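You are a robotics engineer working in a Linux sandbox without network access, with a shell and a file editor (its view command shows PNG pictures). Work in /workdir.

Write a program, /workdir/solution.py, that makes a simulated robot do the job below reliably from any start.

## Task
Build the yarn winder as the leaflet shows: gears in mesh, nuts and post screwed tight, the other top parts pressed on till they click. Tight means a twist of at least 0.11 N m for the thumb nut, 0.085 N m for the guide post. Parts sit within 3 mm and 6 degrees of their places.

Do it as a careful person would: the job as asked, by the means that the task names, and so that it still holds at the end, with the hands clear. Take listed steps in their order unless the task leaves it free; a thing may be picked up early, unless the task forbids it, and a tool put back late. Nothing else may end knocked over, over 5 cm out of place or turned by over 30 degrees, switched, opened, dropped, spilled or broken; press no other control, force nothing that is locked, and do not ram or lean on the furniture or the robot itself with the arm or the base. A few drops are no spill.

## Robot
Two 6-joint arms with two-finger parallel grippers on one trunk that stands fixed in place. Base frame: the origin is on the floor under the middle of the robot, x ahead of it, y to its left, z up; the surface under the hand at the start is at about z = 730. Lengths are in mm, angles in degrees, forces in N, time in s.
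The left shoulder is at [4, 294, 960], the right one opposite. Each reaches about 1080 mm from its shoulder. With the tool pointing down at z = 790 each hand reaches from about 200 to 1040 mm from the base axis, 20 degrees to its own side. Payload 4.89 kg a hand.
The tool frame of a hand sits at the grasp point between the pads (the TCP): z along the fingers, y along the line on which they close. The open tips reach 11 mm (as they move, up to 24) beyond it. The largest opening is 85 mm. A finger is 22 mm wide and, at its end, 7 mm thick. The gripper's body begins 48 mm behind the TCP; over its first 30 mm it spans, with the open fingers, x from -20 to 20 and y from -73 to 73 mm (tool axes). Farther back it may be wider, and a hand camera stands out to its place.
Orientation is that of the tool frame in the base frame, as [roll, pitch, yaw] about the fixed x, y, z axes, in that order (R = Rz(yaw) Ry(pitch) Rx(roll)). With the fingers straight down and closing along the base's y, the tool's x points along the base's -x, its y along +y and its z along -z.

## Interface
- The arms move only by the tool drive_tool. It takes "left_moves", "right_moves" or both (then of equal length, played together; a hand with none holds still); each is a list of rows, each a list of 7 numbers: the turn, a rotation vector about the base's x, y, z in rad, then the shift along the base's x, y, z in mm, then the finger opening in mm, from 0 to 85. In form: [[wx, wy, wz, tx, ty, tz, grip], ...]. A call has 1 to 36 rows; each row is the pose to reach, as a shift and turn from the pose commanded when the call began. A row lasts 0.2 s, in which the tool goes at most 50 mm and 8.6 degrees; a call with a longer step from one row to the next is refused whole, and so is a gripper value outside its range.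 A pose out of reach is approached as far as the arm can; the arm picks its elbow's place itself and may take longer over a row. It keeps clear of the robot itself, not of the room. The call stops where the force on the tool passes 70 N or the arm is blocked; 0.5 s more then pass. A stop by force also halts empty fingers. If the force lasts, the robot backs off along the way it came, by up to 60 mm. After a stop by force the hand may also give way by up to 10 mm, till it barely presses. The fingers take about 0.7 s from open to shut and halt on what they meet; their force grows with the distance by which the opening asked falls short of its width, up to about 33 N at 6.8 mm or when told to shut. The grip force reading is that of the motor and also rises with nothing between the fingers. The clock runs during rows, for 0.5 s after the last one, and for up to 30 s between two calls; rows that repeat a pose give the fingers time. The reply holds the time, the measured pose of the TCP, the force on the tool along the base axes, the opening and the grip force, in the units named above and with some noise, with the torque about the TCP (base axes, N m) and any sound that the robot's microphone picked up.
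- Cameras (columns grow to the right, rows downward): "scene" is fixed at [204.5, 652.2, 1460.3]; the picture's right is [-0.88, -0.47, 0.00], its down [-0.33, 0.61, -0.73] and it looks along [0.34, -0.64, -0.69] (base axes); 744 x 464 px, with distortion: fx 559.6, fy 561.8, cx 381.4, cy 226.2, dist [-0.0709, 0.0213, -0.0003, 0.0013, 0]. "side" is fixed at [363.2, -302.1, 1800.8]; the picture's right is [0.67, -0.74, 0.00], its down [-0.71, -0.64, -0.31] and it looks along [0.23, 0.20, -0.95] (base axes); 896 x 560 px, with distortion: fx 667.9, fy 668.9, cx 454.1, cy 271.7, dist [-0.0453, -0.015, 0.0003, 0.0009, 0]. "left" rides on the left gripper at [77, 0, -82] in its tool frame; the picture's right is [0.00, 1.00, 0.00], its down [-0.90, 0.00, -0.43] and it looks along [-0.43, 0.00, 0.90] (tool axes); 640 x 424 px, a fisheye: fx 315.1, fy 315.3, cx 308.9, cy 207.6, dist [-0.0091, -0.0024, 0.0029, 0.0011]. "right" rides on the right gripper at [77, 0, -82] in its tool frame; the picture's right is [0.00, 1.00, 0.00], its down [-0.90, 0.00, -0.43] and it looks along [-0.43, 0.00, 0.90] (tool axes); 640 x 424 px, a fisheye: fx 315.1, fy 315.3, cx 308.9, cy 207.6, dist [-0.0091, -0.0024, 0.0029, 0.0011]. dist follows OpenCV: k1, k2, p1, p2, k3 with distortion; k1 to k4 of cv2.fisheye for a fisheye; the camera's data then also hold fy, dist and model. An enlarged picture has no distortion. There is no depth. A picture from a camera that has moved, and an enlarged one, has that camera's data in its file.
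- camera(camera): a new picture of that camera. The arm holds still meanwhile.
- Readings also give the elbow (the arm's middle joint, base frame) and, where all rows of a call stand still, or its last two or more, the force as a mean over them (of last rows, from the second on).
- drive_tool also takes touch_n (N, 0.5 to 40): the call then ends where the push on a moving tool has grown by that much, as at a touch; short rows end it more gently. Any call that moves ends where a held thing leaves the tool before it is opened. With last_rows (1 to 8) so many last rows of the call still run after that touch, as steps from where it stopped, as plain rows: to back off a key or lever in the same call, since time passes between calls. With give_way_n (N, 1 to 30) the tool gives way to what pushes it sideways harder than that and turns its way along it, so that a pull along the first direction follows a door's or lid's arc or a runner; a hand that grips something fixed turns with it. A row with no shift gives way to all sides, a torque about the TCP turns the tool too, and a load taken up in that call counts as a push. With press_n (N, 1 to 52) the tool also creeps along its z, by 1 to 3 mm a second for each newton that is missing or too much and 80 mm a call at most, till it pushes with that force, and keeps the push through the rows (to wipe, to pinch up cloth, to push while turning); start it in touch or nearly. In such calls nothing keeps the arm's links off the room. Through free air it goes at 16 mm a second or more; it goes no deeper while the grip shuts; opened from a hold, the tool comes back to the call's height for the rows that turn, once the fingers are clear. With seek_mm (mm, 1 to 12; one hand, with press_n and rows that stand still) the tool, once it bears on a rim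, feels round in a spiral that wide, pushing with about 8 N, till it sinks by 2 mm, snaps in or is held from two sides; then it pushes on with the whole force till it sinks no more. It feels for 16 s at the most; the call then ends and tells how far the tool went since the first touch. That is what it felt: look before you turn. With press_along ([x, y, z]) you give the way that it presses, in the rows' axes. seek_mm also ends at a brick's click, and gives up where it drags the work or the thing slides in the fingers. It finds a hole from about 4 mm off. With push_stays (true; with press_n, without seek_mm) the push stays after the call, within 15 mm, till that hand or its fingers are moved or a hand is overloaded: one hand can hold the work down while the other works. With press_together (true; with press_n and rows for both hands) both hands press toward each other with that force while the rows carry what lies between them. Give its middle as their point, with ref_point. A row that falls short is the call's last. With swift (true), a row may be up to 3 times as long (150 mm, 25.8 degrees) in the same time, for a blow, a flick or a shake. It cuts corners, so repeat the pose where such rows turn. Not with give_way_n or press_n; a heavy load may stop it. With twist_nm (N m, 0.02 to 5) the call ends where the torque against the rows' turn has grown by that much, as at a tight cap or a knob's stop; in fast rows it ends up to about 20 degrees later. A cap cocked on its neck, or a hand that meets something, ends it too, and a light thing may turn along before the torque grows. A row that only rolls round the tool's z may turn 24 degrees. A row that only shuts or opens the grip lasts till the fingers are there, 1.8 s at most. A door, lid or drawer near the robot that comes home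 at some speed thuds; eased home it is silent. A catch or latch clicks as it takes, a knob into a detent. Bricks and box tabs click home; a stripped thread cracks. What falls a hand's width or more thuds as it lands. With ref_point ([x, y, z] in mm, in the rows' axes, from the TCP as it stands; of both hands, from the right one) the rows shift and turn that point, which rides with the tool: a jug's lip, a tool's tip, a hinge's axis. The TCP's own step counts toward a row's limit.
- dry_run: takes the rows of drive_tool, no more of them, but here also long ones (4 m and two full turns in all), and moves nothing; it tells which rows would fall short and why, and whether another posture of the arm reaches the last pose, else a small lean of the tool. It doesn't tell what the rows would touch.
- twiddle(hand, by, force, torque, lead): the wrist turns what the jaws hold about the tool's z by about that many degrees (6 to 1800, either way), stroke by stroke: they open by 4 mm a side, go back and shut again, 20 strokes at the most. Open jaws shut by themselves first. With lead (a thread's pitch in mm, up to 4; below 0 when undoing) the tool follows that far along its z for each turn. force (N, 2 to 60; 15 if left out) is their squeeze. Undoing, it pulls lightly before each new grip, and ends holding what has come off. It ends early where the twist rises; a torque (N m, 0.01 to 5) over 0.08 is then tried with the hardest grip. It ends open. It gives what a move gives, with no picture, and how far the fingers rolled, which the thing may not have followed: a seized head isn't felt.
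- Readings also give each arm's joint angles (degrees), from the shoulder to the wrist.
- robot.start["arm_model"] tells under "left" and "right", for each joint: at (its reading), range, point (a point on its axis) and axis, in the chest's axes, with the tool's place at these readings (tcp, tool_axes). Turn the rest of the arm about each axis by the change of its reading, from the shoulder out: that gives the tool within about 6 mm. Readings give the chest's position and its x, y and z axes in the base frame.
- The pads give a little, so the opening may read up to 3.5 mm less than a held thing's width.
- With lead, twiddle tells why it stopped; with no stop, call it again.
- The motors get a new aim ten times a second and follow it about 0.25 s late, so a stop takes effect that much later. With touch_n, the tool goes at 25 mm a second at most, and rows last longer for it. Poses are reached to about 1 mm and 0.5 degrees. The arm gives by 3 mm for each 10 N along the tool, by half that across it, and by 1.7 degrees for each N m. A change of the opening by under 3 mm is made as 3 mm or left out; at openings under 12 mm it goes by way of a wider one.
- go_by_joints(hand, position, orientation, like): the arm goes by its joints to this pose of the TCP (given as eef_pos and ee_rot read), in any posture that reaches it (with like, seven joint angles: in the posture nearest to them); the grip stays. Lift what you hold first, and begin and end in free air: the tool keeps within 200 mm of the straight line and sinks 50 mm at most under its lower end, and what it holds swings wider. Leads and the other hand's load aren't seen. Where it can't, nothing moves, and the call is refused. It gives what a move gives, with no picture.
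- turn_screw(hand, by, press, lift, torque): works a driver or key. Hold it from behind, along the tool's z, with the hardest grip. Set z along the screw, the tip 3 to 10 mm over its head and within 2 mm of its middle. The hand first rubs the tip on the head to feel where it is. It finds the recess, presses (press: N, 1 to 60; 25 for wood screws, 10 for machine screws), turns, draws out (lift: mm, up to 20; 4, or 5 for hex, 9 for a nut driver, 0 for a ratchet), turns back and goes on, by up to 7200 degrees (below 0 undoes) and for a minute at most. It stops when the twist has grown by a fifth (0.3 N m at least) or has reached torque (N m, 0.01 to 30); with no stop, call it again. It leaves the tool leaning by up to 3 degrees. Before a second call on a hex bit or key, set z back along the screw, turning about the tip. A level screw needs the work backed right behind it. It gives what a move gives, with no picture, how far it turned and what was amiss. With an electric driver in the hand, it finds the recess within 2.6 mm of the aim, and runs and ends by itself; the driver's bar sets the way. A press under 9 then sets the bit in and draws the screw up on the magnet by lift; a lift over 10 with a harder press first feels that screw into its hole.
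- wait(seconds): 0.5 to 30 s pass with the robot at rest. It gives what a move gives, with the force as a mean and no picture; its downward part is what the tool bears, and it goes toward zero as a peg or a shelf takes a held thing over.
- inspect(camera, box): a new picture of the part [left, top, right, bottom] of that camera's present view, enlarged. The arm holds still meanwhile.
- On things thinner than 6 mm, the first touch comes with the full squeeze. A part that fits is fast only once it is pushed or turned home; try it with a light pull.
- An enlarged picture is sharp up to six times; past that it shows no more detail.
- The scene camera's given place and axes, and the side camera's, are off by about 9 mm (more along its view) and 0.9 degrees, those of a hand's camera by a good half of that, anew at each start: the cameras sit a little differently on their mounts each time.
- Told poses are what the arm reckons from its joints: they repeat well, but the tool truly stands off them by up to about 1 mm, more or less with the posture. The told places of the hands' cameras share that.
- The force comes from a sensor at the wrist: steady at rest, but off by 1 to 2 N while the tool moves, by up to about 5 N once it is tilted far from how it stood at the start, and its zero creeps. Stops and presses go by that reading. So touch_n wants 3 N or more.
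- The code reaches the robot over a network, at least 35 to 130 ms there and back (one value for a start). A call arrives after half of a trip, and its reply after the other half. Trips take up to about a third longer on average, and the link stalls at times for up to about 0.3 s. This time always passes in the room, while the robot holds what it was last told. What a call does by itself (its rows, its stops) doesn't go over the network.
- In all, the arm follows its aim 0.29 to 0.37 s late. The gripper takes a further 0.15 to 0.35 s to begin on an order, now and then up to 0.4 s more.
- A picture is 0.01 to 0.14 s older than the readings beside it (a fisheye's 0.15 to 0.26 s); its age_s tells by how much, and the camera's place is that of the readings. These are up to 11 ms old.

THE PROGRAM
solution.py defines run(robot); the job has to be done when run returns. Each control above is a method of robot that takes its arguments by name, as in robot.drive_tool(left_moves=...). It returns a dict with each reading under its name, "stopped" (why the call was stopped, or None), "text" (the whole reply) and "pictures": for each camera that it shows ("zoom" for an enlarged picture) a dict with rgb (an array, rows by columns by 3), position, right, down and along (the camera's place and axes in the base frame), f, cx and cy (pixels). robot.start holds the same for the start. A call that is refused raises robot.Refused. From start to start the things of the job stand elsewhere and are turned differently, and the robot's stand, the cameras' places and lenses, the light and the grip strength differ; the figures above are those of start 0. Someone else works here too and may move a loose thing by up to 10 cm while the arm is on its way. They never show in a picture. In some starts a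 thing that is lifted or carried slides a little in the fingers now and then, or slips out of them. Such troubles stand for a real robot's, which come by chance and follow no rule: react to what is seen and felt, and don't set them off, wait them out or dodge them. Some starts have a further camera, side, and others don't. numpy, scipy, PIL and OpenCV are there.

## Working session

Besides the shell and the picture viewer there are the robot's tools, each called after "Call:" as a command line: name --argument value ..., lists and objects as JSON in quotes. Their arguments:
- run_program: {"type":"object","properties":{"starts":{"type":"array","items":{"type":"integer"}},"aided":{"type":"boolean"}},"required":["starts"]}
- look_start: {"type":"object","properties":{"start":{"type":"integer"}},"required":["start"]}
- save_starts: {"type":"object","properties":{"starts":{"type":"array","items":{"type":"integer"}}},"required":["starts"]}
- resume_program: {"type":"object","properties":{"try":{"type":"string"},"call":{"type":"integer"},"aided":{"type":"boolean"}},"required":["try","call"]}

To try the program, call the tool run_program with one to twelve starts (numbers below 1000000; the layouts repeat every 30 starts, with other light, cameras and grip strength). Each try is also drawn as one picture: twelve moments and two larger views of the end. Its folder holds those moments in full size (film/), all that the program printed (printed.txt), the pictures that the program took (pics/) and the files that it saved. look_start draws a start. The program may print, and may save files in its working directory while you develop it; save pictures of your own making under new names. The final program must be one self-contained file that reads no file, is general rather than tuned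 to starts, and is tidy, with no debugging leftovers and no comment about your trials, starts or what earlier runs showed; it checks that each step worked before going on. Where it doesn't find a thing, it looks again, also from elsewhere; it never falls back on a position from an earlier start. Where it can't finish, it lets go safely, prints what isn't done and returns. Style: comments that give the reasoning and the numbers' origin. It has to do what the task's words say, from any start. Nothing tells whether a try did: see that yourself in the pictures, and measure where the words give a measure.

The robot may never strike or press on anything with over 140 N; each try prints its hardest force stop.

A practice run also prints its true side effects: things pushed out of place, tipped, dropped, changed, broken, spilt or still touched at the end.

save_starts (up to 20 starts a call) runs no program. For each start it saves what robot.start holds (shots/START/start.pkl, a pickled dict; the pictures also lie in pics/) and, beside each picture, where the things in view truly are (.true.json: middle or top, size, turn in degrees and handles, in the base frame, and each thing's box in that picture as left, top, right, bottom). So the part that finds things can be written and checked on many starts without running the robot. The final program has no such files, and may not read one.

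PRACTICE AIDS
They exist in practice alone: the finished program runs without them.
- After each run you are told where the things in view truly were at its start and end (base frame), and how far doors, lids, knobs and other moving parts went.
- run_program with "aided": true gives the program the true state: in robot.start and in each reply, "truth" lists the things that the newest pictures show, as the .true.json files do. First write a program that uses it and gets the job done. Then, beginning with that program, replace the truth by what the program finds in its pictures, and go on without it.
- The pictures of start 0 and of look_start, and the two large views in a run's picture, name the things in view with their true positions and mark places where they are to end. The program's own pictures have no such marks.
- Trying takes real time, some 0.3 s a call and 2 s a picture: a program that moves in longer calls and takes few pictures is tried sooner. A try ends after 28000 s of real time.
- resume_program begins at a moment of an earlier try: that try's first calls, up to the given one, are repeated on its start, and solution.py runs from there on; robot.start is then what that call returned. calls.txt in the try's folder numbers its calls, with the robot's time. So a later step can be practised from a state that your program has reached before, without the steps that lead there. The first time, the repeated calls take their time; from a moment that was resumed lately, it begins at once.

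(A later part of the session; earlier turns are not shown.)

```bash
cd /workdir && sed -n 1,320p dev/src/80_build.py
```

```text
# ---------------------------------------------------------------------------------------------
# The job
# ---------------------------------------------------------------------------------------------
class Step:
    """One part's place on the base; heights are those of its underside over the base's top.

    seat: where it is home. entry: where it meets its pin, by default that pin's tip.
    rest: how far over the seat its thread or catch stops it. short: how far over it the hand stops.
    yaw: its turn, where that matters. torque: for a screwed part. click: for a pressed one."""

    def __init__(self, kind, pin, seat, entry=None, rest=0, short=0, yaw=0, torque=None, click=False):
        self.kind, self.pin, self.place = kind, pin, np.r_[PINS[pin][:2], seat]
        self.length = (entry or PINS[pin][2]) - seat        # of its way down the pin
        self.rest, self.short, self.yaw, self.torque, self.click = rest + short, short, yaw, torque, click
        self.name = f"{kind.name} on the {pin}"

    def poses(self, base):
        """All the poses of the part that are right."""
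        return twins(self.kind, base @ Pose(self.place, turn(Z, self.yaw)), 15)


# The leaflet's steps in its order. It shows the crank pointing outward, which puts a tooth of the
# large gear on the line of the axles; the middle gear then needs a gap there, and the small a tooth.
# The seats follow from the parts' heights and from the shoulders on the axles.
STEPS = [Step(SPACER, "right axle", 0), Step(SPACER, "middle axle", 0),
         Step(SPACER, "tall axle", 0, short=9),         # the palm would meet the axle's tip
         Step(SMALL, "tall axle", 10, yaw=-90), Step(MIDDLE, "middle axle", 10, yaw=-80),
         Step(LARGE, "right axle", 10, yaw=-90),
         Step(NUT, "middle axle", 33.3, rest=6, torque=0.11), Step(NUT, "right axle", 33.3, rest=6, torque=0.11),
         Step(PLATTER, "tall axle", 50, rest=2, click=True),
         Step(NUT, "tall axle", 67.5, rest=6, torque=0.11),
         Step(POST, "front stud", 0, rest=4, torque=0.085),
         Step(SPOOL, "rear pin", 0, rest=3, click=True),
         Step(EYE, "front stud", 71, 81, rest=3, yaw=90, click=True),
         Step(CONE, "tall axle", 54, 80, rest=3, click=True),
         Step(HANDLE, "crank pin", 20, rest=3, click=True)]

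# Where the survey's pictures are taken from: the tool's place in the base's frame, and its pitch.
STATIONS = {"left": [(-190, 50, 15), (-190, 310, 15), (60, 340, 0)],
            "right": [(-190, -260, 15), (60, -280, 0), (60, 10, 0)]}
ATTEMPTS = 12       # setbacks that one step may meet before the job is given up
UNREADABLE = ValueError, IndexError, cv2.error      # what a fit raises if a picture shows too little


class Builder:
    def __init__(self, robot):
        self.arms = [Arm(robot, "left"), Arm(robot, "right")]
        self.bench = None
        self.lost = []          # parts that have gone from where they were last known
        self.chance = np.random.default_rng(0)
        self.spread = 0.0       # how far the places to look from are varied, once a look has failed

    def other(self, arm):
        return self.arms[arm is self.arms[0]]

    def planner(self, arm, *apart):
        return Planner(self.bench, arm, self.other(arm), *apart, arm.held)

    # -- Moving ---------------------------------------------------------------------------------
    def park(self, arm):
        if np.linalg.norm(arm.tool.p - arm.park.p) > 5:
            self.travel(arm, arm.park)

    def may_go(self, arm, pose):
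        return self.planner(arm).gap(pose, 85) > 10 if self.bench else posture(arm.side, pose)

    def travel(self, arm, goal):
        """Move the hand to a pose by a free way. Before the survey all poses lie high over the table."""
        corners = [goal]
        if self.bench:
            load = placed(arm.hold, Thing(arm.held.kind, Pose([0, 0, 0])).balls()) if arm.held else None
            corners = self.planner(arm).route(arm.tool, goal, arm.opening, load)
        if corners is None:
            raise Setback("there is no free way for the hand")
        if arm.move(*corners):
            raise Setback(f"the hand was stopped on its way: {arm.reply['stopped']}")

    def go(self, arm, goal):
        self.park(self.other(arm))
        self.travel(arm, goal)

    def effort(self, arm, pose):
        """What it costs to get there, and after setbacks a random share, so that other ways get tried."""
        effort = np.linalg.norm(arm.tool.p - pose.p) / 1000 + np.linalg.norm(arm.tool.R - pose.R) / 10
        return effort + self.chance.uniform(0, self.spread / 40)

    # -- Getting to know the bench --------------------------------------------------------------
    def elsewhere(self):
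        """A shift for a place to look from: aside, back or up, never toward the leaflet."""
        x, y, z = self.chance.uniform(-1, 1, 3) * self.spread
        return np.array([-abs(x), y, abs(z) / 2])

    def find_winder(self):
        """The base's rough pose, from where the left hand is or else from places along the table."""
        arm = self.arms[0]
        for y in (None, -100, 100, -250, 250):
            if y is not None:
                self.go(arm, Pose([520, y, 1080] + self.elsewhere(), turn(Y, 15) @ DOWN))
            base = find_base(arm.look())
            if base:
                return base
        raise Setback("the winder's base isn't to be seen")

    def views_of_base(self, arm, base):
        centre, views = base @ [-15, 10, 0], []
        inward = unit((SHOULDER * [1, arm.side, 1] - centre) * [1, 1, 0])
        for yaw, pitch, distance, shift in CALIBRATION:
            aim = centre + shift * Y + self.elsewhere() / 2
            poses = [aimed(aim + back * inward, distance, yaw, pitch) for back in (0, 40, 80, 120)]
            for pose in [pose for pose in poses if self.may_go(arm, pose)][:1]:
                self.go(arm, pose)
                views.append(arm.look(centre, 175))
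        return views

    def calibrate(self, arm, base):
        views = self.views_of_base(arm, base)
        mount, base, scatter, count = solve_mount(views, base)
        print("cal", arm.name, (CAMERA.inv() @ mount).p.round(1), base.p.round(1), round(heading(base.R[:, 0]), 2), round(scatter, 2), count)  # dev
        if scatter > 0.5 or count < 14:
            raise Setback(f"the {arm.name} camera's pictures of the base don't agree")
        arm.mount, arm.base = mount, base

    def overview(self, arm):
        views = []
        for x, y, pitch in STATIONS[arm.name]:
            place = arm.base @ [x, y, 290] + self.elsewhere()
            poses = [Pose(place - back * X, turn(Y, pitch - back / 10) @ DOWN) for back in (0, 50, 100, 150)]
            for pose in [pose for pose in poses if self.may_go(arm, pose)][:1]:
                self.go(arm, pose)
                views.append(arm.look())
        return views

    def survey(self):
        """Calibrate both cameras on the base, and find the leaflet, the table's edges and the parts."""
        base, views = self.find_winder(), []
        for arm in self.arms:
            if arm.base is None:
                self.calibrate(arm, base)
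            views += self.overview(arm)
        base = self.arms[0].base
        leaflet = find_leaflet(views[-1], base) or find_leaflet(views[0], base)
        if leaflet is None:
            raise Setback("the leaflet isn't to be seen")
        unbounded = Bench(base, leaflet, 2000, 2000)
        edges = [table_edge(views, base, way, unbounded.room[:3] + unbounded.winder) for way in (-Y, -X)]
        self.bench = Bench(base, leaflet, *edges)
        self.bench.note_strangers(self.bench.take_stock(views))
        print("stock", edges, [k.name for k in KINDS if self.bench.missing(k)], [(t.kind.name, t.middle.round().tolist(), bool(t.upright)) for t in self.bench.things])  # dev

    def viewpoint(self, point, distance):
        """Bring an open hand to where its camera looks down on a point; gives the arm."""
        options, screens = [], self.bench.room + self.bench.fixed()
        for arm in self.arms:
            planner = self.planner(arm)
            for yaw, pitch in itertools.product(range(-150, 181, 30), (20, 5, -10, -22)):
                pose = aimed(point, distance, yaw, pitch)
                if not behind(point[None] + 5 * Z, (pose @ CAMERA).p, screens, 8)[0]:
                    cost = planner.cost([pose], 85) + abs(pitch - 20) / 25 + self.effort(arm, pose)
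                    options.append((cost, arm, pose))
        cost, arm, pose = min(options, key=lambda item: item[0], default=(np.inf, None, None))
        if cost == np.inf:
            raise Setback("there is no place to look from")
        self.go(arm, pose)
        if arm.asked < 85:
            arm.jaws(85)
        return arm

    def lose(self, thing, why):
        """Strike a part from the stock, so that it will be looked for."""
        self.bench.things.remove(thing)
        self.lost.append(thing)
        raise Setback(f"the {thing.kind.name} {why}")

    def locate(self, arm, thing):
        """Measure a loose part from where the hand is."""
        if thing.perched:
            return
        kind, before = thing.kind, thing.pose
        view = arm.look(thing.middle, max(kind.radius, kind.height / 2) + 24)
        hidden = self.bench.fixed() + self.bench.room
        score, pose = fit_resting(view, kind, np.r_[thing.middle[:2], arm.table], 14, hidden)
        print("locate", kind.name, arm.name, (pose @ kind.shape.middle).round(1), round(score, 2), TRUTH(kind, pose))  # dev
        if score < 0.3:
            DEBUG(view, kind.shape, pose, "lost")  # dev
            self.lose(thing, "isn't where it was")
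        if kind.even and pose.axis @ before.axis < 0:
            pose = flipped(kind, pose)
        thing.pose = min(twins(kind, pose, 1), key=lambda twin: np.linalg.norm(twin.R - before.R))
        change, sight = thing.middle - before @ kind.shape.middle, unit(thing.middle - view.cam.p) * [1, 1, 0]
        if thing.lying and np.linalg.norm(change) < 5:
            # The more a view slants, the less it tells of distance: there the earlier look stands.
            thing.pose = thing.pose + -(change @ sight) * sight

    def look_for(self, kind, near):
        """Find a part again: round the place where it was, all over the table, and on the winder."""
        bench = self.bench

        def nearby():
            with contextlib.suppress(Setback):
                bench.revise([self.viewpoint(np.r_[near[:2], bench.table + 110], 240).look()])

        def all_over():
            views = [view for arm in self.arms for view in self.overview(arm)]
            bench.things, bench.strangers = [thing for thing in bench.things if thing.mounted], []
            bench.note_strangers(bench.take_stock(views))

        def on_winder():
            arm = self.arms[int(self.spread / 25 + (near[1] < bench.base.p[1])) % 2]
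            views = self.views_of_base(arm, arm.base)
            score, pose = fit_perched(views, kind, arm.base, bench.fixed())
            PERCHED(self, arm, views, kind, score, pose)  # dev
            if score > 0.3:
                # Taken a little too high, it keeps the fingertips off what it rests on.
                bench.things.append(Thing(kind, pose + 1.5 * Z))
                bench.things[-1].perched = True
            bench.revise(views)

        for arm in self.arms:
            arm.jaws(85)
        over_winder = clearance(np.r_[near[:2], bench.table, 0][None], bench.winder) < 40
        for look in (on_winder, nearby, all_over) if over_winder else (nearby, all_over, on_winder):
            if bench.missing(kind):
                look()
        print("looked for", kind.name, [k.name for k in KINDS if self.bench.missing(k)], [t.middle.round().tolist() for t in self.bench.things if t.kind is kind])  # dev

    # -- Choosing what to do with a part --------------------------------------------------------
    def seating(self, planner, step, hold, width):
        """The cheapest (cost, pose of the part) in which a hand that holds it so can seat it."""
        options = []
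        for pose in step.poses(planner.arm.base):
            tool = pose @ hold.inv()
            key = round(heading(tool.R[:, 0]) / 3)
            if key not in planner.known:
                rises = np.linspace(step.short, step.length + 8, 4)
                planner.known[key] = planner.cost([tool + rise * Z for rise in rises], width + 10)
            options.append((planner.known[key], pose))
        return min(options, key=lambda item: item[0])

    def plan_mount(self, thing, step):
        """(cost, arm, grasp, pose) to put an upright part straight on its place, or None."""
        options = []
        for arm in self.arms:
            planner = self.planner(arm, thing)
            for cost, grasp in planner.grasps(thing.kind, thing.pose, ways_to_hold(thing, "mount")[0]):
                more, pose = self.seating(planner, step, grasp.hold, grasp.width)
                turning = np.linalg.norm((pose @ grasp.hold.inv()).R - grasp.tool.R) / 10
                options.append((cost + more + turning + self.effort(arm, grasp.hover), arm, grasp, pose))
        return min((o for o in options if o[0] < np.inf), key=lambda item: item[0], default=None)

    def plan_move(self, thing, purpose, useful):
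        """(cost, arm, grasp, pose) to set a part down where `useful` says that it can go on from."""
        def unturned(grasp, place):
            tipped = thing.pose.turned(turn(grasp.tool.R[:, 1], -90 if purpose == "lay" else 0))
            return Pose(place) if purpose == "stand" else settled(thing.kind, tipped, place)

        ends = [thing.pose]
        if purpose == "stand" and thing.kind.even and not thing.tried:
            ends.append(flipped(thing.kind, thing.pose))
        for ways in ways_to_hold(thing, purpose):
            options = []
            for arm, pose in itertools.product(self.arms, ends):
                planner = self.planner(arm, thing)
                options += [(cost + 3 * (grasp.tool.axis[2] + 1) + self.effort(arm, grasp.hover), planner, grasp)
                            for cost, grasp in planner.grasps(thing.kind, pose, ways)]
            for cost, planner, grasp in sorted(options, key=lambda item: item[0])[:6]:
                for place in planner.free_places((thing.middle + self.bench.base.p) / 2)[:12]:
                    targets = [unturned(grasp, place).turned(turn(Z, yaw), place) for yaw in range(0, 360, 20)]
                    rated = [(planner.setting_down(grasp, target), target) for target in targets]
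                    for more, target in sorted(rated, key=lambda item: item[0])[:8]:
                        if more < 6 and useful(target):
                            return cost + more, planner.arm, grasp, target
        return None

    def plan(self, thing, step):
        """The next move that brings a part nearer to its place: its purpose, arm, grasp and goal.

        An upright part is mounted, a lying one is first stood up on the table, and one that stands
        on its head is first laid down. If it can't be taken for that, it is shifted to a better place."""
        def from_there(planning):
            def useful(pose):
                now, thing.pose = thing.pose, pose
                plan = planning()
                thing.pose = now
                return plan is not None and plan[0] < 7
            return useful

        def mount():
            return self.plan_mount(thing, step)

        def stand():
            return self.plan_move(thing, "stand", from_there(mount))

        def lay():
            return self.plan_move(thing, "lay", from_there(stand))

        purpose, direct = ("mount", mount) if thing.upright else ("stand", stand) if thing.lying else ("lay", lay)
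        plan = None if thing.perched else direct()
        if plan is None:
            purpose, plan = "shift", self.plan_move(thing, "shift", lambda pose: thing.perched or from_there(direct)(pose))
        if plan is None:
            self.lose(thing, "can't be taken where it lies")
        return purpose, *plan[1:]

    # -- Handling -------------------------------------------------------------------------------
    def approach(self, thing, step):
        """Bring a hand to just short of a part and measure the part from there; gives the plan."""
        if (thing.lying or not thing.kind.even) and not thing.perched:
            self.locate(self.viewpoint(thing.middle, 215), thing)
        for _ in range(3):
            purpose, arm, planned, goal = self.plan(thing, step)
            print("plan", purpose, arm.name, tuple(planned.way), round(planned.opening), goal.p.round())  # dev
            thing.pose = expected = planned.tool @ planned.hold
            arm.jaws(planned.opening)
            self.go(arm, planned.hover)
            self.locate(arm, thing)
            if angle_between(thing.pose.axis, expected.axis) > 20:
                continue
            for _, grasp in self.planner(arm, thing).grasps(thing.kind, thing.pose, [planned.way]):
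                if np.linalg.norm(grasp.tool.p - planned.tool.p) < 8 and np.linalg.norm(grasp.tool.R - planned.tool.R) < 0.3:
                    return purpose, arm, grasp, goal
```

```bash
cd /workdir && sed -n 320,630p dev/src/80_build.py; cat dev/devrun.py dev/inject.py
```

```text
                    return purpose, arm, grasp, goal
        raise Setback(f"the {thing.kind.name} isn't seen the same way twice")

    def pick_up(self, arm, thing, grasp):
        if arm.asked != grasp.opening:
            arm.jaws(grasp.opening)
        arm.move(grasp.hover, grasp.tool + -30 * grasp.tool.axis, settle=0)
        if arm.move(grasp.tool, touch_n=6) and np.linalg.norm(arm.tool.p - grasp.tool.p) > 2.5:
            arm.move(grasp.hover)
            self.lose(thing, "has something in the fingers' way")
        reached = arm.tool
        gripped = arm.shut_on(grasp.width)
        print("grip", round(arm.opening, 1), round(grasp.width, 1), arm.reply[arm.name + "_gripper_force"], (reached.p - grasp.tool.p).round(1), arm.reply[arm.name + "_wrist_force"])  # dev
        if not gripped:
            arm.jaws(grasp.opening)
            arm.move(grasp.hover)
            self.lose(thing, "isn't what the jaws shut on")
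        # The pads centre the part between them; else it sits as it lay.
        hold = reached.inv() @ thing.pose
        arm.held, arm.hold = thing, hold + (grasp.hold.p[1] - hold.p[1]) * Y
        if thing.perched:
            arm.move(arm.tool + 60 * Z, touch_n=15)         # off any pin that it has dropped onto
        else:
            arm.move(arm.tool + 14 * Z)
        self.check_hold(arm)

    def check_hold(self, arm):
        """See how the part sits in the jaws now, as it may have slid or be gone; gives whether it is seen."""
        thing, kind = arm.held, arm.held.kind
        if arm.width - arm.opening > 4:
            thing.pose, arm.held = arm.tool @ arm.hold, None
            self.lose(thing, "slipped from the fingers")
        view = arm.look(arm.tool @ arm.hold @ kind.shape.middle, max(kind.radius, kind.height / 2) + 14)
        pose, support = fit_held(view, kind, view.tool @ arm.hold)
        HOLD(arm, view, pose, support)  # dev
        if support < 0.25:
            return False
        # Across the pads their own centring is surer than the picture.
        arm.hold = view.tool.inv() @ pose
        arm.hold = arm.hold + -(arm.hold @ kind.shape.middle)[1] * Y
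        return True

    def set_down(self, arm, goal):
        """Put the held part on the table in this pose."""
        thing = arm.held
        self.go(arm, (goal + 20 * Z) @ arm.hold.inv())
        self.check_hold(arm)
        tool = goal @ arm.hold.inv()
        arm.move(tool + 14 * Z, settle=0)
        arm.move(tool + -10 * Z, step=3, touch_n=3.5)
        print("set down", (arm.tool.p - tool.p).round(1), arm.reply["stopped"] is not None, arm.reply[arm.name + "_wrist_force"])  # dev
        thing.pose, thing.perched = goal, goal is thing.pose and thing.perched
        self.release(arm)

    def release(self, arm):
        arm.held = None
        arm.jaws(arm.width + 14)
        arm.move(arm.tool + -BACK * arm.tool.axis)

    # -- Putting together -----------------------------------------------------------------------
    def put_on(self, arm, step, goal):
        """Bring the held part over its pin and lower it as far as it goes under a light push."""
        above = goal + (step.length + 8) * Z
        self.go(arm, above @ arm.hold.inv())
        for attempt in range(3):
            if not self.check_hold(arm):
                raise Setback(f"the {step.kind.name} sits askew in the fingers")
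            arm.sounds.clear()
            arm.move(above @ arm.hold.inv())
            if self.lower(arm, step, goal, 3 + 2 * attempt):
                return
            arm.move(arm.tool + (step.length + 8 - arm.height_over(goal)) * Z, touch_n=25)
            arm.move(above @ arm.hold.inv())
        raise Setback(f"the {step.kind.name} doesn't go onto its pin")

    def lower(self, arm, step, goal, seek):
        """Lower the held part along its pin, feeling for the way where it sticks; gives whether it is down."""
        arm.move(arm.tool + (step.short - 3 - arm.height_over(goal)) * Z, step=4, touch_n=6)
        for attempt in range(3):
            left = arm.height_over(goal)
            print("put on", step.name, arm.name, (goal.inv() @ arm.tool @ arm.hold).p.round(2), arm.reply["stopped"], arm.reply[arm.name + "_wrist_force"])  # dev
            if left < step.rest + 1.8 or attempt == 2 or arm.width - arm.opening > 4:
                break
            if isinstance(step.kind.shape, Gear) and left < 12:
                # It stands tooth on tooth: rocked by a third of a tooth each way, it drops in.
                angles = step.kind.period / 3 * np.sin(np.linspace(0, 2 * np.pi, 25))
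                arm.drive([arm.tool.turned(turn(Z, a), goal.p) for a in angles], press_n=5, press_along=[0, 0, -1])
            else:
                arm.drive([arm.tool] * 2, press_n=8, press_along=[0, 0, -1], seek_mm=seek)
        return left < step.rest + 1.8 and arm.width - arm.opening < 4

    def centre(self, arm, step, goal, left):
        """Stand the open hand upright round a part that is on its pin, `left` over its seat."""
        width, height = step.kind.grip
        if arm.asked < width + 6:
            arm.jaws(width + 10)
        arm.move(Pose(goal @ ((left + height + fingertip(width)) * Z), upright(arm.tool.R)), touch_n=8)
        arm.hold = arm.tool.inv() @ (goal + left * Z)

    def screw(self, arm, step, goal):
        """Turn the part down till it is tight; gives whether it is. The hand ends open."""
        left = arm.height_over(goal)
        if angle_between(arm.tool.axis, -Z) > 1.5 or np.linalg.norm((arm.tool.p - goal.p)[:2]) > 1.2:
            self.centre(arm, step, goal, left)
        for _ in range(6):
            # 1.6 times the twist asked for, as the sensor is noisy; the pitch of M6 is 1 mm.
            reply = arm.call("twiddle", hand=arm.name, by=1800, lead=1.0, torque=1.6 * step.torque)
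            arm.asked = arm.opening
            print("twiddle", (goal.inv() @ arm.tool @ arm.hold).p.round(2), reply["fingers rolled"], reply["stopped"], np.degrees(lean_and_yaw(arm.tool.R)[0]).round(1))  # dev
            if "torque asked" in (reply["stopped"] or ""):
                return True
            left = max(0.0, left - abs(reply["fingers rolled"]) / 360)
            self.centre(arm, step, goal, left)
        return False

    def press(self, arm, forces):
        """Press down with these forces in turn until the part clicks; gives whether it has."""
        for force in forces:
            if "snap" not in arm.sounds:
                arm.drive([arm.tool] * 8, press_n=force, press_along=[0, 0, -1])
                print("press", force, arm.tool.p.round(2), arm.reply["stopped"], arm.reply[arm.name + "_wrist_force"])  # dev
        arm.move(arm.tool + 0.3 * max(arm.force[2] - 2, 0) * Z)     # ease off: the arm gives 3 mm per 10 N
        return "snap" in arm.sounds

    def push(self, arm, step, goal):
        """Press on the part's top with the fingertips, which can't slip as the pads do."""
        kind, start = step.kind, arm.tool
        arm.jaws(max(0, 2 * kind.shape.radii[-1] - 14))         # the 7 mm tips end at its rim
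        top = Pose(goal @ ((kind.height + fingertip(arm.asked)) * Z), upright(arm.tool.R))
        arm.move(top + 12 * Z)
        arm.move(top + -2 * Z, step=3, touch_n=5)
        clicked = self.press(arm, (20, 27, 34, 40))             # push fits take 30 N at the most
        arm.move(start)
        arm.jaws(kind.grip[0] + 10)
        return clicked

    def seen_height(self, arm, step, goal):
        """How far over its seat the picture shows a part on its pin; None if it isn't clear."""
        kind = step.kind
        view = arm.look(goal @ kind.shape.middle, max(kind.radius, kind.height / 2) + 16)
        pose, support = fit_mounted(view, kind, goal, min(step.length, 16), self.bench.fixed())
        print("seen", step.name, (goal.inv() @ pose).p.round(2), round(heading((goal.inv() @ pose).R[:, 0]), 1), round(support, 2), TRUTH(kind, pose))  # dev
        DEBUG(view, kind.shape, pose, "seen")  # dev
        return pose.p[2] - goal.p[2] if support > 0.25 else None

    def let_go(self, arm, step, goal):
        """Open the hand and lift it off the part on its pin."""
        arm.held = None
        arm.jaws(step.kind.grip[0] + 10)
        arm.move(Pose([*arm.tool.p[:2], goal.p[2] + max(step.kind.height, step.length) + 42], arm.tool.R))

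    def fasten(self, arm, step, goal):
        """Screw or press the part home, let go of it, and see that it is down."""
        thing, kind = arm.held, step.kind
        for _ in range(3):
            # The pads begin to slip along a part at 20 N.
            fast = self.screw(arm, step, goal) if step.torque else not step.click or self.press(arm, (14, 19))
            if step.pin == "crank pin":
                goal = self.wind_back(arm, goal)
            self.let_go(arm, step, goal)
            if step.click and not fast:
                fast = self.push(arm, step, goal)
            left = self.seen_height(arm, step, goal)
            down = left is None or left < 3
            if not (fast and down):
                self.centre(arm, step, goal, max(step.short, step.rest if left is None else left))
                if not arm.shut_on(kind.grip[0]):
                    self.let_go(arm, step, goal)
                    self.lose(thing, "isn't on its pin")
                arm.held = thing
                if not down:
                    self.lower(arm, step, goal, 2)
                    continue
                self.pull(arm, step)
                self.let_go(arm, step, goal)
            thing.pose, thing.mounted = goal, True
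            return
        self.let_go(arm, step, goal)
        thing.pose, thing.mounted = goal, True
        raise Failure(f"the {kind.name} is on its pin, but doesn't go home")

    def pull(self, arm, step):
        """Try with a light pull a part that is down but hasn't been felt to take hold."""
        thing = arm.held
        if arm.move(arm.tool + (step.length + 8) * Z, step=1.5, touch_n=6):
            print("pull held", arm.reply["stopped"], arm.reply[arm.name + "_wrist_force"])  # dev
            return
        if thing.kind.even:
            # Its ends look alike, but the catch is in one of them: it was on its head.
            thing.pose, arm.hold, thing.tried = flipped(thing.kind, thing.pose), flipped(thing.kind, arm.hold), True
        raise Setback(f"the {thing.kind.name} doesn't take hold on its pin")

    def follow_crank(self, step):
        """The handle's step with the crank pin where it is now: work on the axles turns the gears."""
        gear = next(thing for thing in self.bench.things if thing.kind is LARGE)
        arm = self.viewpoint(gear.middle + 36 * Z, 180)
        view = arm.look(gear.middle, 62)
        gear.pose = refine(view, LARGE.shape, find_crank(view, gear.pose, 3), motions([X, Y], [3 * Z]), 1.0)[0]
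        DEBUG(view, LARGE.shape, gear.pose, "crank")  # dev
        step = copy.copy(step)
        step.place = PINS["right axle"] * [1, 1, 0] + arm.base.R.T @ gear.pose.R @ CRANK + step.place[2] * Z
        print("crank", round(heading(gear.pose.R[:, 0]), 1), step.place.round(1), TRUTH(LARGE, gear.pose))  # dev
        return step

    def wind_back(self, arm, goal):
        """With the handle on its pin, turn the crank outward again; gives the handle's new goal."""
        axle, start = arm.base @ PINS["right axle"], arm.tool
        crank = (start @ arm.hold.p - axle) * [1, 1, 0]
        angle = wrap(heading(arm.base @ PINS["crank pin"] - axle) - heading(crank))
        if abs(angle) > 1.5:
            angles = np.r_[np.linspace(0, angle, 3 + int(abs(angle) / 6))[1:], angle]
            arm.drive([start + (turn(Z, a) @ crank - crank) for a in angles], touch_n=10)
            print("wound", round(angle, 1), arm.reply["stopped"], arm.reply[arm.name + "_wrist_force"])  # dev
        return goal + (arm.tool @ arm.hold.p - goal.p) * [1, 1, 0]

    def screw_in_place(self, thing, step):
        """Tighten a part that has dropped onto its thread, which doesn't let it be lifted off again."""
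        thing.pose = self.bench.base @ Pose(step.place + step.rest * Z)
        plan = self.plan_mount(thing, step)
        if plan is None:
            self.lose(thing, "can't be taken where it lies")
        _, arm, grasp, goal = plan
        arm.jaws(grasp.opening)
        self.go(arm, grasp.hover)
        self.centre(arm, step, goal, step.rest)
        arm.held = thing
        self.fasten(arm, step, goal)

    def mount(self, step):
        """Carry out one step of the leaflet."""
        if step.pin == "crank pin":
            step = self.follow_crank(step)
        if not self.bench.loose(step.kind):
            self.look_for(step.kind, self.bench.base.p)
        if not self.bench.loose(step.kind):
            raise Setback(f"no {step.kind.name} is to be seen")
        thing = min(self.bench.loose(step.kind), key=lambda thing: np.linalg.norm(thing.middle - self.bench.base.p))
        offset = thing.middle - self.bench.base @ (step.place + step.kind.shape.middle)
        if np.linalg.norm(offset[:2]) < 3:
            # It has dropped onto its own pin.
            if step.torque:
                return self.screw_in_place(thing, step)
            if not step.click and offset[2] < 4:
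                thing.mounted = True
                return
        for _ in range(5):
            purpose, arm, grasp, goal = self.approach(thing, step)
            self.pick_up(arm, thing, grasp)
            if purpose == "mount":
                self.put_on(arm, step, goal)
                CHECKPOINT(self, "put")  # dev
                return self.fasten(arm, step, goal)
            self.set_down(arm, goal)
        raise Setback(f"the {step.kind.name} doesn't stay standing")

    # -- Setbacks -------------------------------------------------------------------------------
    def free_hands(self):
        """Put back what a hand still holds where it was taken from."""
        for arm in self.arms:
            if arm.held:
                arm.jaws(arm.asked)
                self.check_hold(arm)
                self.set_down(arm, arm.held.pose)

    def persist(self, action, *arguments):
        """Do something; after a setback free the hands, find what is lost and try again."""
        self.spread = 0.0
        for attempt in range(ATTEMPTS):
            try:
                self.free_hands()
                while self.lost:
                    thing = self.lost.pop()
                    self.look_for(thing.kind, thing.middle)
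                return action(*arguments)
            except (Setback, *UNREADABLE) as setback:
                print("SETBACK", setback)  # dev
                if not isinstance(setback, Setback): print("SETBACK", __import__("traceback").format_exc())  # dev
                self.spread, reason = min(80.0, 25.0 * attempt), str(setback)
        raise Failure(reason)

    def withdraw(self):
        """Leave the hands empty and well clear of the winder."""
        with contextlib.suppress(Setback, *UNREADABLE):
            self.free_hands()
        for arm in self.arms:
            with contextlib.suppress(Setback):
                if arm.held:
                    # With no way back to its place, the part is lowered till something bears it.
                    arm.move(Pose([*arm.tool.p[:2], arm.table], arm.tool.R), step=4, touch_n=4)
                    self.release(arm)
                if self.bench:
                    self.park(arm)


def run(robot):
    builder, left = Builder(robot), list(STEPS)
    try:
        builder.persist(builder.survey)
        CHECKPOINT(builder, "survey")  # dev
        while left:
            builder.persist(builder.mount, left[0])
            CHECKPOINT(builder, left[0].name)  # dev
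            left.pop(0)
        print("The yarn winder is built.")
    except Failure as failure:
        print(f"Stopped because {failure}. Not done: {', '.join(step.name for step in left)}.")
    builder.withdraw()
import pickle,time
_n=[0,0]; _truth=[None]
TN={'spacer':'gear spacer','platter':'yarn platter'}
def TRUTH(kind,pose):
    T=_truth[0]
    if not T: return ''
    T=T['things'] if isinstance(T,dict) else T
    c=pose@(kind.shape.middle+(4*Z if kind is LARGE else 0.5*Z if kind is EYE else 0))
    ts=[t for t in T if t['name']==TN.get(kind.name,kind.name)]
    if not ts: return 'T:none'
    t=min(ts,key=lambda t:np.linalg.norm(t['centre']-c))
    return f"T:{(np.array(t['centre'])-c).round(1)} tilt {t['tilt']}/{angle_between(pose.axis,Z):.0f} yaw {t['yaw']}/{heading(pose.R[:,0]):.0f}"
def HOLD(arm,view,fitted,support):
    pose=view.tool@arm.hold; kind=arm.held.kind
    print("hold",kind.name,round(support,2),((fitted@kind.shape.middle-pose@kind.shape.middle)@arm.tool.R).round(2),np.degrees(Rotation.from_matrix(fitted.R@pose.R.T).as_rotvec()@arm.tool.R).round(1),round(arm.opening,1),TRUTH(kind,fitted),'dbg',_n[0]+1)
    DEBUG(view,kind.shape,fitted)
def DEBUG(view,shape,pose,tag=""):
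    im=view.pic['rgb'].copy()
    for u,v in view.contour(shape,pose)[1]: cv2.circle(im,(int(round(u*8)),int(round(v*8))),8,(255,0,255),-1,cv2.LINE_AA,3)
    _n[0]+=1; cv2.imwrite(f"dbg{_n[0]:03d}{tag}.jpg",im[...,::-1])
    pickle.dump((view.pic,view.tool.p,view.tool.R,view.cam.p,view.cam.R,view.opening,pose.p,pose.R),open(f"dbg{_n[0]:03d}{tag}.pkl","wb"))
def enc(o):
    if isinstance(o,Kind): return ('K',o.name)
    if isinstance(o,(Pose,Thing,Bench)): return ('O',type(o).__name__,{k:enc(v) for k,v in o.__dict__.items()})
    if isinstance(o,list): return [enc(v) for v in o]
    return o
def dec(o):
    if isinstance(o,tuple) and len(o) and isinstance(o[0],str):
        if o[0]=='K': return [k for k in KINDS if k.name==o[1]][0]
        if o[0]=='O':
            c=globals()[o[1]]; x=c.__new__(c); x.__dict__.update({k:dec(v) for k,v in o[2].items()}); return x
    if isinstance(o,list): return [dec(v) for v in o]
    return o
def CHECKPOINT(b,tag):
    arms=[{k:(b.bench.things.index(v) if k=='held' and v else enc(v)) for k,v in a.__dict__.items() if k not in('robot','reply')} for a in b.arms]
    pickle.dump((enc(b.bench),arms),open(f"ck{_n[1]}.pkl","wb")); print("== checkpoint",tag,"call",_n[1],"cpu",round(time.process_time()),flush=True)
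def RESTORE(robot):
    b=Builder(Counted(robot)); _n[1]=CALL
    R=b.arms[0].robot; R.start={'pictures':{n:R.camera(camera=n)['pictures'][n] for n in('left','right')}}
    bench,arms=pickle.loads(CK); b.bench=dec(bench)
    if isinstance(b.bench.pins,dict): b.bench.pins=list(b.bench.pins.values())
    for a,d in zip(b.arms,arms):
        for k,v in d.items():
            if k not in('tool','opening'): setattr(a,k,b.bench.things[v] if k=='held' and v is not None else dec(v))
    return b
def GO_ON(b,last=None):
    for step in STEPS[sum(t.mounted for t in b.bench.things):last]:
        b.persist(b.mount,step); CHECKPOINT(b,step.name)
    b.withdraw()
class Counted:
    def __init__(s,r): s._r=r
    def __getattr__(s,k):
        f=getattr(s._r,k)
        if k in('start','Refused'): return f
        def g(**a):
            _n[1]+=1; r=f(**a)
            if r.get('truth') and k in('camera','inspect'): _truth[0]=r['truth']
            if r.get('heard'): print('   [',_n[1],'heard',r['heard'],']')
            if r.get('stopped') and k=='drive_tool' and not('touch_n' in a or 'press_n' in a) or 'left the tool' in (r.get('stopped') or ''): print('   [',_n[1],'stopped',r['stopped'],r['left_eef_pos'],r['right_eef_pos'],']')
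            return r
        return g
def SHOW(r,tag=""):
    print("##",tag,r["text"].replace("\n"," | ")[:900])
def STATE(a,tag=""):
    r=a.reply; print("##",tag,"t",r["clock"],"p",a.tool.p.round(2),"yaw",round(lean_and_yaw(a.tool.R)[1],1),"lean",np.degrees(lean_and_yaw(a.tool.R)[0]).round(1),"F",r[a.name+"_wrist_force"],"T",r[a.name+"_torque"],"open",a.opening,r[a.name+"_gripper_force"],"stop",r["stopped"])
_print=print
def print(*a,**k):
    with open('log.txt','a') as f: _print(*a,file=f)
    if a and isinstance(a[0],str) and a[0].startswith(('The yarn','Stopped','SETBACK')): _print(*[str(x)[:90] for x in a])
def PERCHED(b,arm,views,kind,score,pose):
    _n[0]+=1
    T=_truth[0]; T=T['things'] if isinstance(T,dict) else T
    pickle.dump((kind.name,[(v.pic,v.tool.p,v.tool.R,v.opening) for v in views],(arm.mount.p,arm.mount.R),(arm.base.p,arm.base.R),b.bench.fixed(),T),open(f"perch{_n[0]:03d}.pkl","wb"))
    print("perched",kind.name,_n[0],len(views),round(score,2),(arm.base.inv()@pose@kind.shape.middle).round(1),TRUTH(kind,pose))
_run=run
def run(robot): _run(Counted(robot))
# dev only: let parts drop over the winder at random
_travel=Builder.travel
_rng=[None]; _dropped=collections.Counter()
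def travel(self,arm,goal):
    if _rng[0] is None: _rng[0]=np.random.default_rng(int(abs(arm.tool.p).sum()*10)%100000+SEED)
    rng=_rng[0]
    if arm.held and self.bench and clearance(np.r_[goal.p[:2],740,0][None],self.bench.winder)<0 and _dropped[arm.held.kind.name]<(2 if arm.held.kind is NUT else 1) and rng.random()<P_DROP.get(arm.held.kind,0.8):
        _dropped[arm.held.kind.name]+=1
        load=placed(arm.hold,Thing(arm.held.kind,Pose([0,0,0])).balls())
        corners=self.planner(arm).route(arm.tool,goal,arm.opening,load)
        if corners:
            poses=[p for a,b in zip([arm.tool]+corners,corners) for p in glide(arm.side,a,b,8,8)]
            over=[i for i,p in enumerate(poses) if clearance(np.r_[p.p[:2],740,0][None],self.bench.winder)<12]
            i=over[-1] if rng.random()<0.3 else rng.choice(over)
            way=poses[:i+1]; way=way[::-1][::1][::-1]
            for k in range(0,len(way),20): arm.drive(way[k:k+20]+([way[-1]] if k+20>=len(way) else []))
            print("INJECT",arm.held.kind.name,(arm.base.inv()@arm.tool@arm.hold).p.round())
            a=arm.asked; arm.jaws(arm.width+8); 
            arm.move(arm.tool+25*Z); arm.jaws(a)
            raise Setback("injected")
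    return _travel(self,arm,goal)
Builder.travel=travel
```

```bash
cd /workdir && cat dev/rep.py dev/reg.py && cat dev/lib.py | head -60 && cp -r dev/src dev/src_v021
```

```text
def rep(name,*pairs):
    p='/workdir/dev/src/'+name
    s=open(p).read()
    for a,b in zip(pairs[::2],pairs[1::2]):
        if isinstance(a,tuple):
            i=s.index(a[0]); j=s.index(a[1],i) if a[1] else len(s); s=s[:i]+b+s[j:]
        else:
            assert a in s,('missing',a); assert s.count(a)==1,('many',a); s=s.replace(a,b)
    open(p,'w').write(s)
# offline regression: survey on datasets 0-11, locate set
__name__='x'
exec(open('/workdir/dev/ds.py').read()); load_s=load
_b=open('/workdir/dev/ds.py').read()
exec(open('/workdir/dev/locset.py').read().split('\n',1)[1].replace('def load(','def loadc('))
cv2.setNumThreads(1)
def surv(s):
    b,sv,miss=bench_of(s); T=[t for t in truth(s) if t['name'] in NAMES]; bad=[]
    for th in b.things:
        ts=[t for t in T if NAMES[t['name']] is th.kind]
        d=min([np.linalg.norm(np.array(t['centre'][:2])-th.middle[:2]) for t in ts],default=-1)
        if d>9: bad.append((th.kind.name,round(d)))
    return s,[k.name for k in miss],bad,len(b.strangers)
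def loc(c):
    view,kind,table,hidden=loadc(c)
    sc,pose=fit_resting(view,kind,np.r_[c['true'][:2] if np.linalg.norm((c['true']-c['mid'])[:2])<12 else c['mid'][:2],table],14,hidden)
    t=angle_between(pose.axis,Z); e=abs(t-c['tilt'])
    if kind.even: e=min(e,abs(180-t-c['tilt']))
    d=np.linalg.norm((pose@kind.shape.middle-c['true'])[:2])
    return (c['run'],c['call'],c['kind'],round(float(sc),2),c['tilt'],round(t),round(d,1)) if e>20 or sc<0.33 or (d>3 and kind is NUT) else None
import __main__
for f in (surv,loc): setattr(__main__,f.__name__,f); f.__module__='__main__'
from multiprocessing import Pool
with Pool(2) as p:
    if 's' in sys.argv[1]:
        for r in p.map(surv,range(12),1): print(r)
    if 'l' in sys.argv[1]:
        for r in p.map(loc,allcases(),4):
            if r: print(r)
import glob,pickle,sys,json
for _f in sorted(glob.glob('/workdir/dev/src/[0-8]*.py')): exec(compile(open(_f).read(),_f,'exec'))
def tool_of(pic,p):
    u,s,v=np.linalg.svd(np.stack([pic['right'],pic['down'],pic['along']],1))
    return Pose(p,u@v@CAMERA.R.T)
def draw(view,shape,pose,im=None,col=(255,0,255),hidden=()):
    im=view.pic['rgb'].copy() if im is None else im
    for u,v in view.contour(shape,pose,hidden)[1]: cv2.circle(im,(int(round(u*8)),int(round(v*8))),6,col,-1,cv2.LINE_AA,3)
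    return im
def sheet(ims,f,w=4,sz=None):
    if sz: ims=[cv2.resize(i,sz,interpolation=cv2.INTER_AREA) for i in ims]
    while len(ims)%w: ims.append(ims[0]*0)
    cv2.imwrite(f,np.vstack([np.hstack(ims[i:i+w]) for i in range(0,len(ims),w)])[...,::-1])
def dbg(run,n):
    f=glob.glob(f'/workdir/runs/{run}/dbg{n:03d}*.pkl')[0]
    pic,tp,tR,cp,cR,op,p,R=pickle.load(open(f,'rb'))
    tool=Pose(tp,tR); return View(pic,tool,tool.inv()@Pose(cp,cR),op),Pose(p,R)
```

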